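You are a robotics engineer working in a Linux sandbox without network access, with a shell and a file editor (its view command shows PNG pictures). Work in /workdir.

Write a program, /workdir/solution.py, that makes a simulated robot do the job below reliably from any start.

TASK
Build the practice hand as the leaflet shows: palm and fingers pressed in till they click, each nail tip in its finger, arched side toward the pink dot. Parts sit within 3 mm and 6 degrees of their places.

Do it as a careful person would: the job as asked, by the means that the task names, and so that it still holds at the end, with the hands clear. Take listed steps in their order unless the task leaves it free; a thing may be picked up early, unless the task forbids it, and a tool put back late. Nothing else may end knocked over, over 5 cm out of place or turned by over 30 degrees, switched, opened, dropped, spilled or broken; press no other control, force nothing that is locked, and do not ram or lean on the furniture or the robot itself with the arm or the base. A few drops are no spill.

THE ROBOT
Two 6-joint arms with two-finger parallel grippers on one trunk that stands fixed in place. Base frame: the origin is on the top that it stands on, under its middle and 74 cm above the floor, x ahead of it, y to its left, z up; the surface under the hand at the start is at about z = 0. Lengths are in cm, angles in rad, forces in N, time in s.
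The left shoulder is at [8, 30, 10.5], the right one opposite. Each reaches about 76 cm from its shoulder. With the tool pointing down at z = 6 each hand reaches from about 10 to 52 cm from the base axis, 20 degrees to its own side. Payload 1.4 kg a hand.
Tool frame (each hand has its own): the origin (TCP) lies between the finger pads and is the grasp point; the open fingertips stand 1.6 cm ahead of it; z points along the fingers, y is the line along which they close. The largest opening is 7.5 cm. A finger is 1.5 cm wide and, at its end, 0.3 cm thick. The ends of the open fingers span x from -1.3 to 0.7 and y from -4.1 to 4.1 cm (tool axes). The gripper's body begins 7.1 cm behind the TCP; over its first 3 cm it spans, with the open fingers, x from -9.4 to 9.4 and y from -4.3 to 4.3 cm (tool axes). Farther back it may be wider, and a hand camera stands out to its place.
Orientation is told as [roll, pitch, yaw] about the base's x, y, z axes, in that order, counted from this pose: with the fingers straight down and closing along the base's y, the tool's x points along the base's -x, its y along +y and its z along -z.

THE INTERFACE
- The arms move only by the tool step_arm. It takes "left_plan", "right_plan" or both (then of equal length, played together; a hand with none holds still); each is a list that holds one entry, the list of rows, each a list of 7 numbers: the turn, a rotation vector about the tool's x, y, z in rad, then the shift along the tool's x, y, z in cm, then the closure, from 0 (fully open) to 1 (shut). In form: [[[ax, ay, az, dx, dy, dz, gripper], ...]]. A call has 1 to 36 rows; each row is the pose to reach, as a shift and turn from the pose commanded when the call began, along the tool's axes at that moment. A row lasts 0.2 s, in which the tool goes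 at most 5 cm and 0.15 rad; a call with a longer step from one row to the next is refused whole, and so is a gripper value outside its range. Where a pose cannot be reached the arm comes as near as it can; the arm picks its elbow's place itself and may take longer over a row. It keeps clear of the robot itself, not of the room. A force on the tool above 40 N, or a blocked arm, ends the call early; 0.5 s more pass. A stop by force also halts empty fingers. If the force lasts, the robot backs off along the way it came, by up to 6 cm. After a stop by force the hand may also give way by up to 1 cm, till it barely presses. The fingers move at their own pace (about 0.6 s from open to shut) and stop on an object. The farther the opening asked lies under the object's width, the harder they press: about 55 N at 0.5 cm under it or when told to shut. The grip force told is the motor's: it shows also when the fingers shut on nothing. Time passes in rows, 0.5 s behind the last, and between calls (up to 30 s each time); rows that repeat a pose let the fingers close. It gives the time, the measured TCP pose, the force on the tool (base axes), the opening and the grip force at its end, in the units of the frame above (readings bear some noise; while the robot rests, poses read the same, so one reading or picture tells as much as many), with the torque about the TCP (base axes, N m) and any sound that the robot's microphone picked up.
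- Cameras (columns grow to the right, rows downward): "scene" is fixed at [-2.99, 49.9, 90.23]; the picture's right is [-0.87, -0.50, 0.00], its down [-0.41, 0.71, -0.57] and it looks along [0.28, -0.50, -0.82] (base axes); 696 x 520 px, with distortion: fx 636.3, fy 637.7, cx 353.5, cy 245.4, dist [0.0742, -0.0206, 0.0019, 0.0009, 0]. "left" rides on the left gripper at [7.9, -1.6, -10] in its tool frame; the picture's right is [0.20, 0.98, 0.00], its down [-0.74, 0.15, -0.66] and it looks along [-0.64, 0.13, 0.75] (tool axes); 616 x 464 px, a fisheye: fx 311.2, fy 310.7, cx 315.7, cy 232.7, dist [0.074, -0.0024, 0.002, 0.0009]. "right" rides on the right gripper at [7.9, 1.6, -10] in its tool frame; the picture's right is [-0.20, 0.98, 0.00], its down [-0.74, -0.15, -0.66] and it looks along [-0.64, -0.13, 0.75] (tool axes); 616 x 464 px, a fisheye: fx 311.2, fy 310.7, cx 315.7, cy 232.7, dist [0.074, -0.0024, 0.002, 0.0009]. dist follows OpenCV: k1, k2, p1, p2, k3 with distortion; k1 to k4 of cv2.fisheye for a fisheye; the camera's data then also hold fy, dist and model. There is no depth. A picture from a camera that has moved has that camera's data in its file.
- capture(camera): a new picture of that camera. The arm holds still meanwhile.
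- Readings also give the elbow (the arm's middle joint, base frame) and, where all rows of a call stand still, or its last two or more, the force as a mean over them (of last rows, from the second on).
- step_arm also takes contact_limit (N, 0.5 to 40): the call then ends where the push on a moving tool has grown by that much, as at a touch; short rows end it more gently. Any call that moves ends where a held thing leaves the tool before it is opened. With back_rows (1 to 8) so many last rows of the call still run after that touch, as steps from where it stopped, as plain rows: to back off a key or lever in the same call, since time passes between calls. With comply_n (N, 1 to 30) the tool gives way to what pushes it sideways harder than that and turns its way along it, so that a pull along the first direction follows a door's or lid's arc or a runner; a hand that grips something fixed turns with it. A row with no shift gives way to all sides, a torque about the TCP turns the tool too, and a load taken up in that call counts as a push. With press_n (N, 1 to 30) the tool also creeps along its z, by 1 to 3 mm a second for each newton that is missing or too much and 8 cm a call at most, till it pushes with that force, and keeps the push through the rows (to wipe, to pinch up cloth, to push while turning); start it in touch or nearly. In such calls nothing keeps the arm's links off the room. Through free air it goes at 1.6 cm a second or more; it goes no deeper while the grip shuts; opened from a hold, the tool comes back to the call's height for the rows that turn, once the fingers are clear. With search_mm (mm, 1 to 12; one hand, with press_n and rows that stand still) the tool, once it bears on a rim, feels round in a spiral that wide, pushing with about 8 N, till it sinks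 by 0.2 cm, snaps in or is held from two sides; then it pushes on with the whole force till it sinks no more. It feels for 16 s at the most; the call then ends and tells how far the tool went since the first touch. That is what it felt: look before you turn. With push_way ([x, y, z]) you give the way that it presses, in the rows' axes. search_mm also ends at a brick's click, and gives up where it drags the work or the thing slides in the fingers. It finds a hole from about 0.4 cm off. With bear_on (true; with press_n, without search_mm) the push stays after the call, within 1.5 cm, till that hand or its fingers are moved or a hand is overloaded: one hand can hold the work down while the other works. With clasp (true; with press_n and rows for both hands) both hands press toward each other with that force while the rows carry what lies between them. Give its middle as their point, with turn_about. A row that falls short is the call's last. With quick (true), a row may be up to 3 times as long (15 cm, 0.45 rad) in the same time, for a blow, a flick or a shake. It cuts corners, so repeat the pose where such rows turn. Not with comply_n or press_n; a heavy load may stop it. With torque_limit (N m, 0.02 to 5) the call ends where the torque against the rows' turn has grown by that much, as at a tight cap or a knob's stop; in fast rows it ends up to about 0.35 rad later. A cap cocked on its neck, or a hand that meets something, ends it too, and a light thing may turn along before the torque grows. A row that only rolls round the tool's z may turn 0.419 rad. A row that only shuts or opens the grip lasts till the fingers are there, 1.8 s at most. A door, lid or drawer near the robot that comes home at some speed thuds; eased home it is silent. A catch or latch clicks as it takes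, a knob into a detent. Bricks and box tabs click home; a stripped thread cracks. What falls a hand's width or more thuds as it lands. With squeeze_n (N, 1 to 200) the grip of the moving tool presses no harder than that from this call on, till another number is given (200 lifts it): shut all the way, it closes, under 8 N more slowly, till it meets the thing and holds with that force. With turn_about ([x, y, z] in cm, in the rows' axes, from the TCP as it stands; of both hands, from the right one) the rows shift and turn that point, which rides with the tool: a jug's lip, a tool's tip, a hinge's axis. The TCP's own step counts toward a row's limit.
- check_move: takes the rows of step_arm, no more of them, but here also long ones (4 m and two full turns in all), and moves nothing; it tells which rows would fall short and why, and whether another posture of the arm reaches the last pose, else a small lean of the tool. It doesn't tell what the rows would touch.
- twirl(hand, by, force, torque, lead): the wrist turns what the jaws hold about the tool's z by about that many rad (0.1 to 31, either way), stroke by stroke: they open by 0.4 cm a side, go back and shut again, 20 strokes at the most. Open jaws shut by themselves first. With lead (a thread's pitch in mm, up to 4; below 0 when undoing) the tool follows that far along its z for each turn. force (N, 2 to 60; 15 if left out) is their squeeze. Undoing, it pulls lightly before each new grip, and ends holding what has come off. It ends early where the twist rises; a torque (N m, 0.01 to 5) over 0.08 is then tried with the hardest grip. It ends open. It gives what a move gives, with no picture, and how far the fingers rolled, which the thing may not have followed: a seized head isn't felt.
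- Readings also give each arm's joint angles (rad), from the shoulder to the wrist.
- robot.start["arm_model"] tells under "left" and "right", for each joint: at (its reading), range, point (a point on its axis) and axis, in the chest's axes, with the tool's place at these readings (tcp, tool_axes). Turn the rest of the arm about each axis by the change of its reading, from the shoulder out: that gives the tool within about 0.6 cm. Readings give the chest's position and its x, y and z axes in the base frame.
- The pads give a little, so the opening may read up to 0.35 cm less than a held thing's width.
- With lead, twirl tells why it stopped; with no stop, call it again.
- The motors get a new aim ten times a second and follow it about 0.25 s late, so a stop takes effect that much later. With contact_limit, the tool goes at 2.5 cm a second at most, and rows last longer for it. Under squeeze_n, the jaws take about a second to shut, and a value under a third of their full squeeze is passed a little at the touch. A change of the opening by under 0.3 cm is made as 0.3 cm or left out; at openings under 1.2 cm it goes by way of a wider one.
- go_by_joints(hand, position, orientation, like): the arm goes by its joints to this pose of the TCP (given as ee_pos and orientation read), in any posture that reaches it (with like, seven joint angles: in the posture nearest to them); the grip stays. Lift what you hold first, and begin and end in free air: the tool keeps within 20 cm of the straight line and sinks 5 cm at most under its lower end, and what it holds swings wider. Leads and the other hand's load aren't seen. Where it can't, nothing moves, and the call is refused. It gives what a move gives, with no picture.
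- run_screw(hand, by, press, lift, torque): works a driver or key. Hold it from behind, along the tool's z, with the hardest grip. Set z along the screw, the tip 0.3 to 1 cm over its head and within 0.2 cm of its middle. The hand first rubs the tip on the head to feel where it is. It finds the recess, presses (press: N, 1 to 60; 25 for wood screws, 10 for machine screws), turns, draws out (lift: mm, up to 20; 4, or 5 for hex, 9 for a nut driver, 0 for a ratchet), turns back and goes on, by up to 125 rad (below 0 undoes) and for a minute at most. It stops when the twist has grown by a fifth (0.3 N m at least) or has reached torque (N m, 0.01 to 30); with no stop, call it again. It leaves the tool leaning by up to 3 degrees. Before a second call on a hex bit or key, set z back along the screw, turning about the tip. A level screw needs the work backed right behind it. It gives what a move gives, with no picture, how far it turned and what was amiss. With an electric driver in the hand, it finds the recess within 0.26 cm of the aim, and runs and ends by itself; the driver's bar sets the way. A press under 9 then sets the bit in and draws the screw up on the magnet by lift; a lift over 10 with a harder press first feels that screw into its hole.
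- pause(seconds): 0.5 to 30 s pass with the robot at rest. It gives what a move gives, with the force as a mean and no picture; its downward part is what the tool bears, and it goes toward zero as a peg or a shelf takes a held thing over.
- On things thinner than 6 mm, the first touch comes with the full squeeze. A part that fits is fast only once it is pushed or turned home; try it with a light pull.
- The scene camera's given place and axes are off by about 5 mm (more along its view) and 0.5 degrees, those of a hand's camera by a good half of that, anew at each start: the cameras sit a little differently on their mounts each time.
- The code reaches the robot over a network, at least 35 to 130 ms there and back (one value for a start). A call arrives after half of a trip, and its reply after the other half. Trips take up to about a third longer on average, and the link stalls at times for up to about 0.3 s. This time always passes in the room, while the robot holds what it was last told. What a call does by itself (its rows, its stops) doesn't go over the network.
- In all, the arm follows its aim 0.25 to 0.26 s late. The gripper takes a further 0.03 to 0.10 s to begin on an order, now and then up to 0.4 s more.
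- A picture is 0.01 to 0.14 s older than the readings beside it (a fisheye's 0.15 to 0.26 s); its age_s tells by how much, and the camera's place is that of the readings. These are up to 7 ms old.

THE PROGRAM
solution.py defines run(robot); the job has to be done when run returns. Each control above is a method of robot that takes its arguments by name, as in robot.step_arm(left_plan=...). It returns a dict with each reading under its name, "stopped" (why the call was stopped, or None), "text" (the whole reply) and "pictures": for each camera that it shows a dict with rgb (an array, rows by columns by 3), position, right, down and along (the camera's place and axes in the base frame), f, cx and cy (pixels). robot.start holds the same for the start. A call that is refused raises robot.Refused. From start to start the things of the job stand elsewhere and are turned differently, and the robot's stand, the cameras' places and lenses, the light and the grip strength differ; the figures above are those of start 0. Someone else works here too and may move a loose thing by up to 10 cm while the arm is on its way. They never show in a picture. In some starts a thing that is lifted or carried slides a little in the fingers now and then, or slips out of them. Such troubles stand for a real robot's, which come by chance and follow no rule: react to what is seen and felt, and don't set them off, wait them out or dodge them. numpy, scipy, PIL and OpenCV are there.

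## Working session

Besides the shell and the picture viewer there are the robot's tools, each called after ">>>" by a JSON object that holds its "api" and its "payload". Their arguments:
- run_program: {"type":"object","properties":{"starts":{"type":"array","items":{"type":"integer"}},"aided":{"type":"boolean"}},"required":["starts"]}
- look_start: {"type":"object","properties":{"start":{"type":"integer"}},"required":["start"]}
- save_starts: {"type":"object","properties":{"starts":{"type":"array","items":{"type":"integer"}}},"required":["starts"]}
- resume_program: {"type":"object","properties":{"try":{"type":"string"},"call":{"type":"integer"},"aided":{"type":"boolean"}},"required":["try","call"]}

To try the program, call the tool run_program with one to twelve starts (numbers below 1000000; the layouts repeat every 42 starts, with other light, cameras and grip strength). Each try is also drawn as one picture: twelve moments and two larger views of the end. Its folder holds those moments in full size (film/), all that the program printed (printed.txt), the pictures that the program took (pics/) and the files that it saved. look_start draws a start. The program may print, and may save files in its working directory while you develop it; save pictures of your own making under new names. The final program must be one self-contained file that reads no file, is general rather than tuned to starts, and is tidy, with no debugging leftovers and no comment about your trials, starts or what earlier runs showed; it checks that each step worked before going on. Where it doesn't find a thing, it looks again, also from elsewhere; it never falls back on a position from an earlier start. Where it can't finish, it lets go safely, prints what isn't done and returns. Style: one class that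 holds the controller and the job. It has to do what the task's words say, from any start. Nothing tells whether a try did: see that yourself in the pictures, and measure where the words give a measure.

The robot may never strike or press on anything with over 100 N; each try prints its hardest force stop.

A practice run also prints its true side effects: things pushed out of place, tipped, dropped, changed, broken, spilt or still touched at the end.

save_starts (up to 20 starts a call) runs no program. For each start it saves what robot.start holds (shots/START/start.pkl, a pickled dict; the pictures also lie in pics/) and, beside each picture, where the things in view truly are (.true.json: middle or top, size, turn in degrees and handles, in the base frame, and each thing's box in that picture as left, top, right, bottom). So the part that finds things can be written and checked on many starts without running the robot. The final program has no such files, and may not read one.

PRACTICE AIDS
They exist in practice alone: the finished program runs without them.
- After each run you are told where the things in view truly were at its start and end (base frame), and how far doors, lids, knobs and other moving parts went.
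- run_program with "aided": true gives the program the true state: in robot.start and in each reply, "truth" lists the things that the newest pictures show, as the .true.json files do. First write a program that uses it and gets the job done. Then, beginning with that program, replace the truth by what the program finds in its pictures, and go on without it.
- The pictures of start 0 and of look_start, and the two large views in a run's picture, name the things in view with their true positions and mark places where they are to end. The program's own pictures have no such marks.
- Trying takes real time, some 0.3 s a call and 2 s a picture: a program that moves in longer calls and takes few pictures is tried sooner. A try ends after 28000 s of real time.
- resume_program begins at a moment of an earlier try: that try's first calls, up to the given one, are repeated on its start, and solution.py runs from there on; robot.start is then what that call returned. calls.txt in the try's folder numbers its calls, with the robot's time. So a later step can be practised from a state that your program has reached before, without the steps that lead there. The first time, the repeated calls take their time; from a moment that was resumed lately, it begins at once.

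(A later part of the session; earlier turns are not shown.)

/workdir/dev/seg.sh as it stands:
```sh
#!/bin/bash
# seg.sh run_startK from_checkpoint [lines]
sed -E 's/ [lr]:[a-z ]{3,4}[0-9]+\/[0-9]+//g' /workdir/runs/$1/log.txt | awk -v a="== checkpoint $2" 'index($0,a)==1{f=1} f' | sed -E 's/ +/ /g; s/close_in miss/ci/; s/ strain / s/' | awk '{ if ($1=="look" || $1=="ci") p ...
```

```bash
cd /workdir/dev; cat p60_plan.py p25_parts.py
```

```text
    # ------------------------------------------------------------ choosing grips

    @staticmethod
    def pushing(arm, q, point, force):
        """How far the aims have to lie beyond the joints for the tool to bear on a point with a force (N)."""
        _, points, axes = chain(arm.name, q)
        return (np.cross(axes, point[..., None, :] - points) * force).sum(-1) / 100 / STIFFNESS

    def compliance(self, arm, q, point):
        """How far the aim has to run ahead for each newton of downward push (cm)."""
        return 100 * (self.pushing(arm, q, point, Z) ** 2 * STIFFNESS).sum(-1)

    def passing_costs(self, arm, tools, holds, ignore, care=0.1):
        """For each hold: how awkward its row of tool poses is for an arm; infinite if one can't be reached."""
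        q = self.joints_for(arm, tools)
        slack, costs = margin(q).min(-1), np.full(len(q), np.inf)
        spans, other = np.array([(hold.opening, hold.width) for hold in holds]), self.other(arm)
        parked = self.arm_balls(other, self.rest_postures(other)[0])[-LINK_BALLS:] + [0, 0, 0, 1.0]
        for span in np.unique(spans[slack > 0.04], axis=0):
            k = np.flatnonzero((slack > 0.04) & (spans == span).all(1))
            gaps = self.room(arm, q[k], ignore, list(set(span)), parked).min(-1)
            costs[k] = np.where(gaps > 0.02, 0.04 / np.maximum(leeway(q[k]).min(-1), 0.016) + care / (abs(gaps) + 0.06), np.inf)
        for T in [T for shunner, T in self.shunned if shunner is arm]:
            apart = inv(T) @ tools
            costs += 1.5 * np.exp(-norm(apart[..., :3, 3]) ** 2 / 25 - 5 * (3 - np.trace(apart[..., :3, :3], 0, -2, -1))).max(-1)
        return costs

    def pick_costs(self, arm, part, holds, T=None):
        tools = (self.where(part) if T is None else T) @ np.array([hold.T for hold in holds])
        tools = np.stack([tools @ shift(0, 0, -4), tools @ shift(0, 0, -1.5), tools, shift(0, 0, 2.5) @ tools], 1)
        return self.passing_costs(arm, tools, holds, [part]) + [hold.cost for hold in holds]

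    def seat_pose(self, part):
        return self.where(self.things[SEATS[part.name].base]) @ SEATS[part.name].T

    def place_costs(self, arm, part, holds):
        """The cost of seating a part with each hold (rows) in each of its like turns (columns)."""
        place, seat, costs = SEATS[part.name], self.seat_pose(part), []
        for turned in part.kind.turns:
            held = turned @ np.array([hold.T for hold in holds])
            way = [1.5 * place.aside + 2.3 * Z, 0.6 * place.aside + 1.2 * Z, -0.3 * Y, (0.3 - 2.5 * place.lean) * Y]
            tools = seat @ np.stack([held, held @ shift(0, 0, -1.5), held @ shift(0, 0, -3.5)]
                                    + [shift(*point + place.depth * Z) @ held for point in way], 1)
            cost = self.passing_costs(arm, tools, holds, [part], 0.25) + 0.8 * np.arccos(np.clip(-held[:, 2, 2], -1, 1)) ** 2
            if place.clicks:
                q = self.joints_for(arm, tools[:, 0])
                cost += self.press_costs(arm, q, seat[:3, 3])
            costs.append(cost)
        return np.transpose(costs)

    def press_costs(self, arm, q, point):
        return (6 * np.maximum(-margin(q + self.pushing(arm, q, point, -30 * Z)), 0)
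                + 4 * np.maximum(self.compliance(arm, q, point) - 0.45, 0))

    def push_costs(self, arm, part, pushes):
        tools, face = self.where(part) @ np.array([push.T for push in pushes]), self.where(part) @ pushes[0].face
        costs = 2 * self.press_costs(arm, self.joints_for(arm, tools), face[:3, 3]) if SEATS[part.name].clicks else 0
        tools = np.stack([tools @ shift(0, 0, -4), shift(*1.3 * face[:3, 2]) @ tools, shift(*-HOVER * face[:3, 2]) @ tools], 1)
        return costs + self.passing_costs(arm, tools, pushes, [part], 0.25) + [push.cost for push in pushes]

    def resting_place(self, arm, part, hold, slant):
        """A pose on the table, clear of other things, in which a held part can be let go and is best taken again.

        With `slant`, the part may stand aslant by about that much, to tip over from there.
        """
        count = 2000
        rests = np.array([rest @ turned for rest in part.kind.rests for turned in part.kind.turns])
        rests = rests[self.rng.integers(len(rests), size=count)] @ pose(rz(self.rng.uniform(-np.pi, np.pi, count) * part.kind.rolls))
        slants = self.rng.normal(0, slant, (count, 3)) * [1, 1, 0]
        places = pose(rz(self.rng.uniform(-np.pi, np.pi, count)) @ rexp(slants), self.rng.uniform([18, -35, 0], [48, 35, 0], (count, 3)))
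        places = places @ rests
        places[:, 2, 3] -= app(places, part.kind.mesh.corners)[..., 2].min(1)
        clear = gap_to_prisms(carried(places, part.kind.balls), self.obstacles(arm, [part]), 8.0)
        tools = places @ hold.T
        tools = np.stack([shift(0, 0, 4) @ tools, tools, tools @ shift(0, 0, -4)], 1)
        costs = self.passing_costs(arm, tools, [hold] * count, [part]) + np.where(clear > 2 + 3 * slant, -0.2 * clear, np.inf)
        best = places[self.shortlist(costs + 0.03 * norm(places[:, :3, 3] - OPEN_TABLE) + 3 * norm(slants), 6)]
        return min(best, key=lambda T: 0 if slant else self.choose_pick(part, T).cost, default=None)

    def choose_pick(self, part, T=None):
        """The arm and the hold to take a part with, if any; it is handed over where no hold does for both ends."""
        holds, choices = part.kind.holds, []
        picks = {hand: self.pick_costs(arm, part, holds, T) for hand, arm in self.arms.items()}
        for hand, arm in self.arms.items():
            k = np.flatnonzero(np.isfinite(picks[hand]))
            if len(k):
                costs = picks[hand][k] + np.minimum(self.place_costs(arm, part, [holds[i] for i in k]).min(1), 100)
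                choices.append((costs.min(), arm, holds[k[costs.argmin()]]))
        if choices and min(choice[0] for choice in choices) > HANDOVER_COST + 1.5:
            for hand, arm in self.arms.items():
                passing = self.plan_handover(arm, part, holds, picks[hand])
                if passing:
                    choices.append((passing.cost, arm, passing.given))
        cost, arm, hold = min(choices, key=lambda choice: choice[0], default=(np.inf, None, None))
        return SimpleNamespace(cost=cost, arm=arm, hold=hold)

    def shortlist(self, costs, count):
        order = np.argsort(costs + self.rng.uniform(0, 1, len(costs)))[:count]
        return order[np.isfinite(costs[order])]

    def pair_costs(self, arm, holds, others):
        """How tight it gets for each hold of an arm (rows) beside each hold of the other arm (columns)."""
        a, b = (np.array([carried(hold.T, gripper_balls(hand, hold.opening, hold.width)) for hold in some])
                for hand, some in ((arm.name, holds), (OTHER[arm.name], others)))
        for balls in (a, b):
            balls[:, -BODY_BALLS:, 3] += 0.5
        gaps = np.array([(cdist(balls[:, :3], b[..., :3].reshape(-1, 3)) - balls[:, 3:]).min(0) for balls in a])
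        gaps = (gaps.reshape(len(a), len(b), -1) - b[..., 3]).min(-1)
        return np.where(gaps > 0.45, HANDOVER_COST + 0.5 / np.maximum(gaps - 0.25, 0.2), np.inf)

    def plan_handover(self, giver, part, holds, costs):
        """Two holds that leave each other room, and a place in the air where both arms reach them.

        The taker's hold serves for seating the part, or for passing it to and fro till a hold does.
        """
        taker, takes = self.other(giver), part.kind.holds
        own = np.array([hold.cost for hold in takes])
        onward, back = (self.place_costs(arm, part, takes).min(1) + own for arm in (taker, giver))
        gives, spare = self.shortlist(costs, 45), self.rng.permutation(len(takes))[:140]
        taken, returned = (np.union1d(self.shortlist(seating, 45), spare) for seating in (onward, back))
        if not len(gives):
            return None
        firsts = costs[gives, None] + self.pair_costs(giver, [holds[i] for i in gives], [takes[j] for j in taken])
        links = self.pair_costs(taker, [takes[j] for j in taken], [takes[k] for k in returned])
        for _ in range(25):
            ahead = onward[taken]
            for _ in range(2):
                via = links + np.minimum(back[returned], own[returned] + (links.T + ahead).min(1))
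                ahead = np.minimum(onward[taken], own[taken] + via.min(1))
            i, j = np.unravel_index((firsts + ahead).argmin(), firsts.shape)
            cost, given, take, k = firsts[i, j] + ahead[j], holds[gives[i]], takes[taken[j]], via[j].argmin()
            if not np.isfinite(cost):
                break
            place = self.meeting_place(giver, part, given, take)
            if place is None:
                firsts[i, j] = np.inf
            elif ahead[j] < onward[taken[j]] and self.meeting_place(taker, part, take, takes[returned[k]]) is None:
                links[j, k] = np.inf
            else:
                return SimpleNamespace(cost=cost, given=given, taken=take, place=place)
            firsts[:, j] += 0.3
        return None

    def meeting_place(self, giver, part, given, taken):
        taker, back = self.other(giver), np.array([np.eye(4), shift(0, 0, -5)])

        def reach(places):
            give, take = (self.joints_for(arm, places[:, None] @ hold.T @ back) for arm, hold in ((giver, given), (taker, taken)))
            return give, take, np.minimum(margin(give), margin(take)).min(1)

        low, high = np.array([[20, -15, 14], [42, 18, 36]])
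        places = pose(Rotation.random(3000, self.rng).as_matrix(), self.rng.uniform(low, high, (3000, 3)))
        places = places[np.argsort(-reach(places)[2])[:50]]
        near = places[:, None] @ nudge(self.rng.normal(0, [3, 3, 3, 0.2, 0.2, 0.2], (1500, 6))).reshape(50, 30, 4, 4)
        near[..., :3, 3] = np.clip(near[..., :3, 3], low, high)
        places = np.vstack([places, near[np.arange(50), reach(near.reshape(-1, 4, 4))[2].reshape(50, 30).argmax(1)]])
        give, take, slack = reach(places)
        k = np.flatnonzero(slack > 0.12)
        if not len(k):
            return None
        a, b = self.arm_balls(giver, give[k, 0])[:, JAW_BALLS:, None], self.arm_balls(taker, take[k, 0])[:, None, -LINK_BALLS:]
        c, d = self.arm_balls(taker, take[k, 0])[:, JAW_BALLS:, None], self.arm_balls(giver, give[k, 0])[:, None, -LINK_BALLS:]
        gaps = np.min([(norm(a[..., :3] - b[..., :3]) - a[..., 3] - b[..., 3]).min((1, 2)),
                       (norm(c[..., :3] - d[..., :3]) - c[..., 3] - d[..., 3]).min((1, 2)),
                       self.room(giver, give[k], [part], None, NOBODY).min(1),
                       self.room(taker, take[k], [part], None, NOBODY).min(1),
                       gap_to_prisms(np.c_[places[k, :3, 3], np.full(len(k), 8.0)][:, None], self.obstacles(giver, [part]))], 0)
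        merit = np.where(gaps > 2.5, np.minimum(slack[k], 0.4) - 0.01 * places[k, 2, 3], -np.inf)
        return places[k[merit.argmax()]] if np.isfinite(merit.max()) else None

    def shoves(self, part, count=500):
        """Pushes along the table that keep a part clear of other things: where they touch, their strokes, its poses."""
        T = self.where(part)
        skin = app(T, cloud(part.kind.mesh, part.kind.tone)[::3]) * [1, 1, 0]
        middle, size = skin.mean(0), 0.7 * norm(skin.std(0))
        heading, aside, length = self.rng.uniform([-np.pi, 0.1, 2.5], [np.pi, 0.9, 9], (count, 3)).T
        along, across = np.moveaxis(skin @ rz(heading), -1, 0)[:2]
        line = across.min(1) + aside * np.ptp(across, axis=1)
        touches = skin[(along + 100 * (abs(across - line[:, None]) > 0.3)).argmin(1)]
        strokes = rz(heading)[:, :, 0] * length[:, None]
        places, yaws, poses = np.tile(middle, (count, 1)), np.zeros(count), []
        for _ in range(8):
            lever, step = (rz(yaws) @ (touches - middle)[..., None])[..., 0], strokes / 8
            slide = (size ** 2 * step + lever * (lever * step).sum(1)[:, None]) / (size ** 2 + norm(lever)[:, None] ** 2)
            places, yaws = places + slide, yaws + np.cross(lever, slide)[:, 2] / size ** 2
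            poses.append(pose(rz(yaws), places) @ shift(*-middle) @ T)
        poses = np.stack(poses, 1)
        solids = self.obstacles(self.arms["left"], [part])
        gaps = gap_to_prisms(carried(poses, part.kind.balls), solids)
        least = min(gap_to_prisms(carried(T, part.kind.balls), solids) - 0.1, 1.2)
        merit = np.minimum(gaps[:, -1], 4) - 0.1 * norm(places - OPEN_TABLE) + self.rng.uniform(0, 3, count)
        k = np.argsort(-merit)
        k = k[(gaps[k].min(1) > least) & (abs(yaws[k]) < 1.3)]
        return touches[k], strokes[k], poses[k]

    def plan_shove(self, part):
        """A push with shut jaws that should leave a part where it can be taken, or nearer to that."""
        T, plans = self.where(part), []
        height = min(0.4 * app(T, part.kind.mesh.corners)[:, 2].max(), 0.6)
        for touch, stroke, poses in zip(*self.shoves(part)):
            lean = np.c_[self.rng.uniform(-height, height, (150, 2)), np.zeros(150)]
            R = rexp(lean) @ rz(self.rng.uniform(-np.pi, np.pi, 150)) @ DOWN
            tools = pose(R, touch + height * Z - R @ [0.05, 0, 1.46])
            tools = tools[gap_to_prisms(carried(shift(*-unit(stroke)) @ tools, gripper_balls("left", 0)),
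                                        placed(part.kind.prisms, T)) > 0.1]
            starts, ends = shift(*-1.8 * unit(stroke)) @ tools, shift(*stroke) @ tools
            rows = np.stack([starts @ shift(0, 0, -4), starts, (starts + ends) / 2, ends, shift(0, 0, 4) @ ends], 1)
            holds = [SimpleNamespace(T=inv(T) @ start, opening=0.0, width=0.0, flat=height < 0.25) for start in starts]
            costs = {hand: self.passing_costs(arm, rows, holds, [part]) for hand, arm in self.arms.items()}
            hand = min(costs, key=lambda hand: costs[hand].min(initial=np.inf))
            if np.isfinite(costs[hand]).any():
                picks = [min(self.pick_costs(arm, part, part.kind.holds, after).min() for arm in self.arms.values())
                         for after in poses[[4, 7]]]
                cost = costs[hand].min() + np.minimum(picks, 8).sum() + 0.3 * norm(poses[-1, :3, 3] - OPEN_TABLE)
                plans.append(SimpleNamespace(cost=cost, arm=self.arms[hand],
                                             hold=holds[costs[hand].argmin()], stroke=stroke + 1.8 * unit(stroke), after=poses[-1]))
            if len(plans) == 20:
                break
        return min(plans, key=lambda plan: plan.cost, default=None)


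# ---------------------------------------------------------------- the parts
# A part's frame is the one it has in the built hand: z up from where it bears on the part below, -y
# toward the pink dot, the thumb at -x.

X, Y, Z = np.eye(3)
JAW_CORNERS = np.array([[0.69, 0, 1.46], [-0.59, 0, 1.46], [-2.93, 0, -1.19]])
DISC_TOP, POST_TOP, PEG, NAIL_BED, SLOT_Y, SLOT_DEPTH = 1.38, 7.5, 1.2, 1.4, -0.315, 0.9
HOVER = 0.5
NAIL_TONES = {"yellow": YELLOW, "teal": TEAL, "red": RED, "blue": BLUE, "purple": PURPLE}


def grips(point, down, closings, tilts, width, play, pad=0.85, reach=None, cost=0.0, squeeze=200, flat=False):
    """Ways to hold a part.

    The jaws come along `down`, tilted about their closing line, and take the point `pad` ahead of the
    TCP. With `reach`, they go just that far beyond the point. They are opened by `play` more than `width`.
    For a `flat` thing their tips are set on what it lies on.
    """
    found, middle = [], np.array([0.05, 0, pad])
    for closing in closings:
        for tilt in np.radians(tilts):
            R = np.c_[np.cross(closing, down), closing, down] @ ry(tilt)
            ahead = ((JAW_CORNERS - middle) @ R.T @ down).max()
            if reach is None or ahead < 1.35:
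                at = point - R @ middle + (0 if reach is None else reach - ahead) * down
                found.append(SimpleNamespace(T=pose(R, at), width=width, opening=min(width + play, FULL_OPENING),
                                             point=np.array(point, float), cost=cost, squeeze=squeeze, flat=flat))
    return found


def pushes(face, edges, yaws):
    """Ways to bring shut jaws just over the origin of `face`, with a level edge of theirs that runs about along its y."""
    found = []
    for yaw in np.radians(yaws):
        for R, contact in edges:
            R = rz(yaw) @ DOWN @ R
            found.append(SimpleNamespace(T=face @ pose(R, HOVER * Z - R @ contact), width=0.0, opening=0.0,
                                         face=face, cost=3 * np.cos(yaw) ** 2, flat=False))
    return found


def tip_edges(most):
    return [(rx(tilt), (0.05, 0.27 * np.sign(tilt), 1.46)) for tilt in np.radians(range(-most, most + 1, 10))]


def kind(mesh, prisms, tone=GREY, holds=(), rests=(np.eye(4),), turns=(np.eye(4),), top=(0, 0, 0)):
    """A shape with the ways to hold it, the ways it can lie on the table and the turns that leave it alike."""
    on_top = holds and pushes(shift(*top), tip_edges(50) + [(ry(0.848), (-1.2, 0, 0.77))], range(0, 360, 15))
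    return SimpleNamespace(mesh=mesh, prisms=prisms, balls=filled(prisms), tone=tone, holds=holds, rests=rests,
                           turns=turns, pushes=on_top, tamps=(), slot=None, rolls=False)


def stand_kind():
    disc = loft([oval(r, r, z, count=64) for r, z in ((6.2, 0), (6.2, 1.2), (6.05, 1.35))], GREY, np.pi)
    post = loft([rect(0.8, 0.5, 1.2), rect(0.8, 0.5, POST_TOP - 0.2), rect(0.6, 0.3, POST_TOP)], GREY, np.pi)
    return kind(join(disc, post, patch(oval(0.82, 0.82, 1.37, 0, -4.42), PINK)),
                [prism((6.2, 6.2, 0.68), (0, 0, 0.68), 6.2), prism((0.8, 0.5, 3.1), (0, 0, 4.4))])


def leaflet_kind():
    lean = rx(-0.47)
    return kind(moved(loft([rect(21, 0.1, 0), rect(21, 0.1, 29.7)], GREY), pose(lean)),
                [prism((21, 2, 14), lean @ [0, 1.8, 16], 0, lean), prism((21, 2, 2), (0, 2, 2)),
                 prism((21, 4, 12), (0, 16, 12))])


def rack_kind(a, b, top, hole, places):
    holes = [patch(rect(*hole, top + 0.01, x), WOOD) for x in places]
    return kind(join(loft([rounded(a, b, 0.4, 0), rounded(a, b, 0.4, top)], WOOD), *holes),
                [prism((a, b, top / 2), (0, 0, top / 2), 0.4)], WOOD)


def ring_kind(a, b, height, tone):
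    mesh = join(loft([oval(a, b, 0, count=40), oval(a, b, height, count=40)], tone),
                patch(rect(0.84, 0.54, height + 0.01), tone), patch(rect(0.84, 0.54, -0.01), tone, False))
    over = pose(rx(np.pi), (0, 0, height))
    holds = grips(0.3 * height * Z, -Z, (Y, -Y), range(-45, 46, 15), 2 * b, 2.0, reach=0.08)
    holds += grips(0.3 * height * Z, -Z, (X, -X), range(-45, 46, 15), 2 * a, 2.0, reach=0.08, cost=0.8)
    holds += [SimpleNamespace(**dict(vars(hold), T=over @ hold.T, point=app(over, hold.point))) for hold in holds]
    rests = [np.eye(4)]
    if height > 2:
        rests.append(pose(rx(np.pi / 2), (0, 0, b)))
        for side in (Y, -Y):
            holds += grips(height / 2 * Z + 1.2 * side, -side, (Z, -Z), (-30, 0, 30), height, 2.0, cost=1.0)
    return kind(mesh, [prism((a, b, height / 2), (0, 0, height / 2), b)], tone, holds, rests,
                [turned @ pose(rz(yaw)) for turned in (np.eye(4), over) for yaw in (0, np.pi)], (1.9, 0, height))


def palm_kind():
    body = ((0, 2.8, 2, 2), (0.8, 2.99, 1.935, 2.13), (1.8, 3.53, 1.845, 2.4), (3, 3.98, 1.78, 2.62),
            (4.2, 4.29, 1.675, 2.95), (5.5, 4.43, 1.58, 3.2), (6.8, 4.52, 1.465, 3.63), (8, 4.385, 1.105, 4))
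    stub = ((0.55, -2.33, 0.6, 0.75), (1.3, -3.26, 1.41, 1.36), (2, -4.315, 1.36, 1.5), (2.7, -5.225, 1.385, 1.4),
            (3.4, -5.66, 1.3, 1.29), (4.2, -6, 1.125, 1.115))
    mesh = join(loft([oval(a, b, z, power=power) for z, a, b, power in body], SKIN),
                loft([oval(a, b, z, x, count=20) for z, x, a, b in stub], SKIN, 1.0),
                *[patch(rect(0.477, 0.374, z + 0.01, x), SKIN) for x, z in ((-6, 4.2), (-3.3, 8), (-1.1, 8), (1.1, 8), (3.3, 8))],
                patch(rect(0.826, 0.526, -0.01), SKIN, False))
    prisms = [prism((3.2, 1.9, 1), (0, 0, 1), 1.8), prism((4.2, 1.75, 1.5), (0, 0, 3.5), 1.4),
              prism((4.5, 1.5, 1.5), (0, 0, 6.5), 0.9), prism((1, 1.4, 1.6), (-4.5, 0, 2.2), 0.9, ry(-0.9)),
              prism((1.2, 1.2, 0.6), (-5.9, 0, 3.6), 1.2)]
    holds = grips((0, 0, 6.2), -Z, (Y, -Y), range(-60, 61, 15), 3.0, 2.4, pad=0.3)
    holds += grips((0, 0, 1.0), Z, (Y, -Y), range(-45, 46, 15), 3.9, 2.4, pad=0.3, cost=0.5)
    inward, _, across = ry(0.25).T  # lying flat, it is taken between its top and the underside of the thumb's stub
    for tilt in range(-90, 91, 10):
        holds += grips((-4.364, 0, 4.79), inward, (across, -across), [tilt], 6.85, 1.0, 0.4, 0.7, 1.2 * np.cos(np.radians(tilt)))
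    rests = [pose(rx(side * 1.655), (0, 0, 2.02)) for side in (1, -1)] + [np.eye(4), pose(rx(np.pi), (0, 0, 8))]
    return kind(mesh, prisms, SKIN, holds, rests, top=(0, 0, 8))


def digit_kind(length, lean=0.0):
    """A finger; the thumb's tip stands `lean` to the side of its peg."""
    ledge = length - NAIL_BED

    def bow(z):
        return lean * np.sin(np.pi / 2 * min(z / (0.8 * ledge), 1))

    levels = ((0, 0.8), (0.017, 0.925), (0.22, 0.868), (0.44, 0.888), (0.555, 0.928), (0.68, 0.876), (0.85, 0.895), (1, 0.875))
    rings = [oval(r, r, share * ledge, bow(share * ledge), count=24) for share, r in levels]
    for z, r in ((0.01, 0.875), (0.42, 0.885), (0.77, 0.838), (1.09, 0.672), (1.3, 0.415), (1.4, 0.15)):
        rings.append(np.maximum(oval(r, r, ledge + z, lean, count=24), [-9, -0.115, 0]))
    peg = loft([rect(0.33, 0.24, -PEG), rect(0.45, 0.358, 0.13 - PEG), rect(0.45, 0.358, 0)], GREY, np.pi)
    mesh = join(loft(rings, SKIN, 0.95), peg, patch(rect(0.635, 0.19, ledge + 0.02, lean, SLOT_Y), SKIN))
    prisms = [prism((0.45, 0.36, 0.6), (0, 0, -0.6)), prism((0.9, 0.9, 1), (bow(1), 0, 1), 0.9),
              prism((0.9, 0.9, ledge / 2 - 1), (lean, 0, ledge / 2 + 1), 0.9),
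              prism((0.7, 0.45, 0.6), (lean, 0.35, ledge + 0.6), 0.4)]
    around = rz(np.radians(range(0, 360, 15)))[:, :, 1]
    holds = []
    for pad, cost in ((0.5, 0.0), (1.0, 0.3)):
        holds += grips((lean, 0, ledge - 0.9), -Z, around, range(-90, 91, 15), 1.8, 1.5, pad, cost=cost)
    bent = ry(np.arctan(bow(1.5) - bow(0.5)))
    holds += grips((bow(1), 0, 1), bent @ Z, around @ bent.T, (-90, -75, -60, -45, 45, 60, 75, 90), 1.8, 1.5, 1.0, cost=0.8)
    for closing, width in ((X, 0.9), (Y, 0.72)):
        holds += grips((0, 0, -0.75), Z, (closing, -closing), range(-90, 46, 15), width, 1.8, 1.05, reach=0.45)
    rolls = (0.18, np.pi - 0.18, np.pi / 2) if lean else (np.pi,)
    rests = [pose(rx(np.pi / 2 - (0.062 if lean else 0)) @ rz(roll), (0, 0, 0.92)) for roll in rolls]
    digit = kind(mesh, prisms, SKIN, holds, rests, top=(lean, 0.1, length))
    digit.slot, digit.rolls = shift(lean, SLOT_Y, ledge - SLOT_DEPTH), not lean
    return digit


def nail_kind(tone):
    u = np.linspace(-1, 1, 7)
    rings = [np.vstack([np.c_[half * u, arch * u * u - 0.16, z + 0 * u], np.c_[half * u, arch * u * u - 0.14, z + 0 * u][::-1]])
             for z, half, arch in ((0, 0.595, 0.3), (1.6, 0.585, 0.3), (2.3, 0.54, 0.3), (2.9, 0.465, 0.28), (3.52, 0.36, 0.23))]
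    holds = []
    for tilts, blind in ((range(-90, 1, 5), 0), (range(10, 61, 5), 3.5)):  # tilted so, the camera sees the nail end on
        holds += grips((0, 0, 3.0), -Z, (Y, -Y), tilts, 0.32, 1.3, reach=0.55, cost=blind, squeeze=15)
        holds += grips((0, 0.1, 2.9), -Z, (X, -X), tilts[::2], 1.0, 0.9, reach=0.55, cost=3.0 + blind, squeeze=8)
    holds += grips((0, 0, 0.5), Z, (Y, -Y), range(-60, 46, 15), 0.32, 1.3, reach=0.55, cost=1.0, squeeze=15)
    for side in (1, -1):  # lying flat, it is taken by its ends, and passed back by way of a hold on its middle
        holds += grips((0, 0, 1.76), side * Y, (Z, -Z), (-12, 0, 12), 3.52, 1.0, reach=0.08, cost=1.0, squeeze=15, flat=True)
        holds += grips((0, 0, 1.35), side * Y, (X, -X), (-30, -20), 1.2, 0.9, reach=0.35, cost=1.0, squeeze=8)
        holds += grips((0, 0, 1.45), side * X, (Y, -Y), (-30, -20), 0.32, 1.3, reach=0.5, cost=1.0, squeeze=15)
    nail = kind(loft(rings, tone, 1.0), [prism((0.6, 0.16, 1.75), (0, 0, 1.75))], tone, holds,
                [pose(rx(side * np.pi / 2), (0, 0, 0.16)) for side in (1, -1)], top=(0, 0, 3.52))
    nail.prisms = [prism((0.6, 0.35, 1.75), (0, 0, 1.75))]  # too thick to pass between the balls of shut jaws
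    nail.tamps = pushes(pose(np.c_[-Z, X, -Y], (0, -0.16, 1.75)), tip_edges(60), np.r_[45:136:15, 225:316:15])
    return nail


MEDIUM = digit_kind(7.1)
KINDS = {"stand": stand_kind(), "leaflet": leaflet_kind(),
         "finger rack": rack_kind(10.8, 2.4, 1.8, (0.52, 0.42), np.arange(-2, 3) * 4.2),
         "tip rack": rack_kind(8.8, 2.0, 1.33, (0.66, 0.22), np.arange(-2, 3) * 3.4),
         "cuff": ring_kind(3.18, 2.38, 1.0, GOLD), "wrist piece": ring_kind(2.82, 2.01, 3.0, SKIN), "palm": palm_kind(),
         "index finger": MEDIUM, "middle finger": digit_kind(8.2), "ring finger": MEDIUM,
         "thumb": digit_kind(5.6, -1.1), "short finger": digit_kind(5.6),
         **{colour + " nail": nail_kind(tone) for colour, tone in NAIL_TONES.items()}}


def seat(base, T, depth, clicks=False, aside=-Y, lean=0.0, tilt=0.0):
    """Where a part goes on its base, how far it slides in, and from which side it is brought there.

    Where a wall behind guides it in, its foot is aimed `lean` into that wall and its top tilted away from it.
    """
    return SimpleNamespace(base=base, T=T, depth=depth, clicks=clicks, aside=aside, lean=lean, tilt=tilt)


def post_seat(z, clicks=False):
    return seat("stand", shift(0, 0, DISC_TOP + z), POST_TOP - DISC_TOP - z, clicks)


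# The leaflet's steps; within a step the order is free.
STEPS = [{"cuff": post_seat(0)}, {"wrist piece": post_seat(1)}, {"palm": post_seat(4, True)},
         {name + " finger": seat("palm", shift(x, 0, 8), PEG, True, X)
          for name, x in (("index", -3.3), ("middle", -1.1), ("ring", 1.1))},
         {"thumb": seat("palm", shift(-6, 0, 4.2), PEG, True),
          "short finger": seat("palm", shift(3.3, 0, 8), PEG, True, X)},
         {colour + " nail": seat(digit, KINDS[digit].slot, SLOT_DEPTH, lean=0.12, tilt=0.05)
          for colour, digit in (("red", "thumb"), ("purple", "index finger"), ("yellow", "middle finger"),
                                ("teal", "ring finger"), ("blue", "short finger"))}]
SEATS = {name: place for step in STEPS for name, place in step.items()}
RACKED = {**{name + " finger": ("finger rack", shift(x, 0, 1.8)) for name, x in (("index", -4.2), ("ring", 4.2), ("middle", 8.4))},
          **{colour + " nail": ("tip rack", shift(3.4 * (k - 2), 0, 0.42)) for k, colour in enumerate(NAIL_TONES)}}
SUPPORTS = ("stand", "finger rack", "tip rack")
IN_SEAT = [0.04, 0.04, 0.02, 0.02, 0.02, 0.03]
```

```bash
cd /workdir/dev; W=200 ./seg.sh 049_start236 palm 70; ls /workdir/runs/049_start236 | head -20; cat sl.py
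```

```text
== checkpoint palm: call 250 t=514
 TRUE palm 0,0,0/0/0 stand [36.0, 5.0] -90.0
 way 19 32
 look 58 finger q0.80 try8 s13; look 59 index q0.69 try26 s2;pick index finger left 5.8 tool z [-0.433 -0.75 -0.5 ] y [ 0.866 -0.5 0. ]
 look 60 finger q0.75 try8 s19; ci 2.2 [ 1.202 -0.026 -0.759]; ci 0 [ 1.929 -1.138 0.911]; ci 0 [ 0.656 0.272 -0.209]; grasp width 1.69 1.8
 look 61 finger q0.75 try0 s8; look 62 finger q0.76 tryj0.00 s2; look 63 finger q0.16 tryj0.78 s1; jam [358. 161.]
 look 64 index q0.73 try0 s1;held inf 5.6
 look 65 index q0.79 try0 s4; look 66 index q0.79 try0 s3; ci 2.2 [-0.916 0.224 0.512]; ci 0 [-0.361 -0.093 -0.942]; grasp width 0.57 0.72
 look 67 index q0.75 try0 s3;held inf 3.0
 look 68 index q0.66 try0 s1; look 69 index q0.64 try8 s10; ci 2.2 [ 1.972 0.091 -0.547]; ci 0 [-0.116 -0.187 -1.052]; grasp width 1.69 1.8
 look 70 index q0.65 try8 s3;held 0.4 False
 look 71 index q0.69 try8 s19; look 72 index q0.68 try8 s11; peck 0 miss ( -0.4 -0.6 -0.8|-0.3 0.3 -0.2) off ( -0.7 -1.3 2.9|-0.0 0.2 -0.0)
 look 73 index q0.65 try8 s8; peck 1 miss ( 0.1 -0.8 5.4| 0.8 -0.4 -0.1) off ( 0.3 -0.4 -1.3| 0.7 -0.4 -0.0)
 wriggle 1 ( -0.6 0.3 -4.7| 0.3 -0.1 2.9)
 look 74 index q0.63 try8 s7; down ( -0.3 0.4 0.9| 0.4 -0.2 2.7)
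 square ( 0.3 0.4 1.1| 0.7 -0.1 -0.1)
 press 10 c 0.35 [ 0.067 -0.459 0.959] []
 press 15 c 0.35 [1.132 1.018 1.141] []
 press 19 c 0.35 [ 0.345 0.693 -0.176] []
 press 23 c 0.35 [ 0.229 0.412 -0.341] []
 press 27 c 0.35 [-0.557 -0.184 -0.421] []
 look 75 index q0.50 try8 s10; released ( -0.5 0.0 -0.1| 0.3 0.2 -5.0) []
 push left 0.5 [ 0.74 0.198 -0.643] [ 0.259 -0.966 0. ]
 look 76 index q0.46 try8 s5; ci 2.2 [-0.059 0.523 0.106]; ci 0 [ 0.4 0.322 -1.104]; press 15 c 0.42 [-0.039 1.6 1.101] []
 press 20 c 0.42 [-0.497 0.6 1.2 ] []
 press 24 c 0.42 [0.211 1.307 1.078] []
 press 28 c 0.42 [0.642 1.777 1.175] []
 press 32 c 0.42 [-1.213 -1.078 1.313] []
 press 36 c 0.42 [-0.36 0.172 1.291] []
 look 77 index q0.62 try8 s6; released ( -0.2 -0.0 0.2|-0.8 -0.0 0.1) []
 push left 0.4 [ 0.74 0.198 -0.643] [ 0.259 -0.966 0. ]
 look 78 index q0.48 try8 s3; ci 2.2 [-0.555 1.648 0.143]; ci 0 [ 1.031 -1.814 -1.761]; ci 0 [ 1.086 0.074 -0.295]; press 15 c 0.44 [-0.734 -0.645 0.723] []
 press 20 c 0.44 [-0.275 -0.22 0.507] []
 press 24 c 0.44 [0.259 1.104 0.812] []
 press 28 c 0.44 [0.499 1.018 0.811] []
 press 32 c 0.44 [-0.457 -0.427 1.119] []
 press 36 c 0.44 [0.005 0.784 1.126] []
 look 79 index q0.58 try8 s16; released ( -0.4 -0.0 0.1| 0.5 -0.1 1.1) []
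 push left 0.4 [ 0.74 0.198 -0.643] [ 0.259 -0.966 0. ]
 look 80 index q0.49 try8n s5; ci 2.2 [-0.299 -0.236 -0.441]; ci 0 [0.638 0.609 0.773]; press 15 c 0.43 [-0.447 -1.339 0.771] []
 press 20 c 0.43 [0.521 0.159 0.633] []
 press 24 c 0.43 [ 0.582 -0.288 0.653] []
 press 28 c 0.43 [-0.591 -1.501 0.98 ] []
 press 32 c 0.43 [-0.137 -0.967 0.859] []
 press 36 c 0.43 [0.733 0.882 0.855] []
 look 81 index q0.62 try8 s18; released ( -0.2 -0.0 0.5| 0.1 0.1 -1.1) []
pick index finger left 0.5 tool z [ 0.25 0.433 -0.866] y [-0.866 0.5 0. ]
 look 82 index q0.56 try8 s6; ci 2.2 [-0.18 0.401 -0.86 ]; ci 0 [-1.248 -0.488 -1. ]; ci 0 [ 0.955 -1.033 0.427]; grasp width 1.69 1.8
 look 83 index q0.59 try8 s3;held 0.4 False
 look 84 index q0.66 try8 s11; look 85 index q0.66 try8 s11; peck 0 miss ( -0.6 -0.8 -0.7|-0.2 0.2 -0.0) off ( -0.8 -0.9 3.4|-0.2 0.3 -0.4)
 look 86 index q0.61 try8 s7; peck 1 miss ( -0.5 -0.4 2.2| 0.1 -0.1 -0.4) off ( -0.6 -0.3 -4.3| 0.2 -0.0 -0.5)
 look 87 index q0.61 try8 s14; down ( -0.2 -0.4 1.4| 0.5 0.0 -1.0)
 square ( -1.2 0.5 1.4| 0.5 -0.2 0.2)
 press 10 c 0.36 [-0.223 -0.455 1.426] []
 press 15 c 0.36 [-0.571 -1.076 1.317] []
 press 19 c 0.36 [-0.172 0.138 0.25 ] []
 press 23 c 0.36 [-0.289 0.017 0.142] []
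 press 27 c 0.36 [-0.489 -0.212 0.129] []
 look 88 index q0.55 try8 s11; released ( -0.5 -0.0 -0.1| 0.4 0.6 0.6) []
 push left 0.4 [ 0.74 0.198 -0.643] [ 0.259 -0.966 0. ]
 look 89 index q0.49 try8 s7; ci 2.2 [-0.613 -1.154 -2.386]; ci 0 [-0.158 -1.658 -0.226]; ci 0 [ 0.92 -1.552 -1.549]; ci 0 [-0.156 3.024 1.481]; ci 0 [ 0.778 -1.736 -0.631]; press 15 c 0.43 [ 0.191 -0
 press 20 c 0.43 [ 0.332 -0.063 0.834] []
 press 24 c 0.43 [-0.139 -0.689 1.069] []
 press 28 c 0.43 [-0.789 -1.664 1.181] []
 press 32 c 0.43 [0.665 0.455 0.824] []
 press 36 c 0.43 [-0.556 -1.538 1.239] []
 look 90 index q0.57 try8 s14; released ( -0.3 -0.1 0.3| 0.1 0.0 -0.8) []
 push left 0.4 [ 0.74 0.198 -0.643] [ 0.259 -0.966 0. ]
 look 91 index q0.44 try8 s1;index finger: the index finger isn't where it was
 look 92 index q0.73 try0 s6; released ( 0.0 0.1 0.5|-1.0 0.4 -1.0) []
c_cuff.pkl
c_index_finger.pkl
c_middle_finger.pkl
c_palm.pkl
c_ring_finger.pkl
c_survey.pkl
c_wrist_piece.pkl
calls.txt
film
film.png
l001.jpg
l016.jpg
l017.jpg
l018.jpg
l019.jpg
l020.jpg
l021.jpg
l022.jpg
l023.jpg
l024.jpg
from lib import *
# sl.py run cols n n n  -> sheet of look pictures
show([cv2.imread(rundir(sys.argv[1])+f'/l{int(n):03d}.jpg') for n in sys.argv[3:]],int(sys.argv[2]))
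```

```bash
cd /workdir/dev; python sl.py 049_start236 3 58 59 60 64 71 75 77 81 92; grep -n "TRUE\|way " /workdir/runs/049_start236/log.txt | cut -c1-250 | head -20
```

```text
47:   TRUE cuff 0,0,0/1/0 stand [36.0, 5.0] -90.0
68:   TRUE wrist piece 0,0,0/2/0 stand [36.0, 5.0] -90.0
108:   TRUE palm 0,0,0/0/0 stand [36.0, 5.0] -90.0
109:   way 19 32
412:   TRUE index finger -1,0,1/-179/0 stand [36.0, 5.0] -90.0
417:   way 178 214
444:   TRUE middle finger 0,0,0/-1/0 stand [36.0, 5.0] -90.0
449:   way 125 205
710:   TRUE ring finger 0,0,2/-179/0 stand [36.1, 5.1] -90.0
775:   TRUE index finger 44,0,2/-179/0 stand [36.1, 5.1] -90.0
1045:   TRUE ring finger 2,-2,37/179/1 stand [36.1, 5.1] -90.0
```

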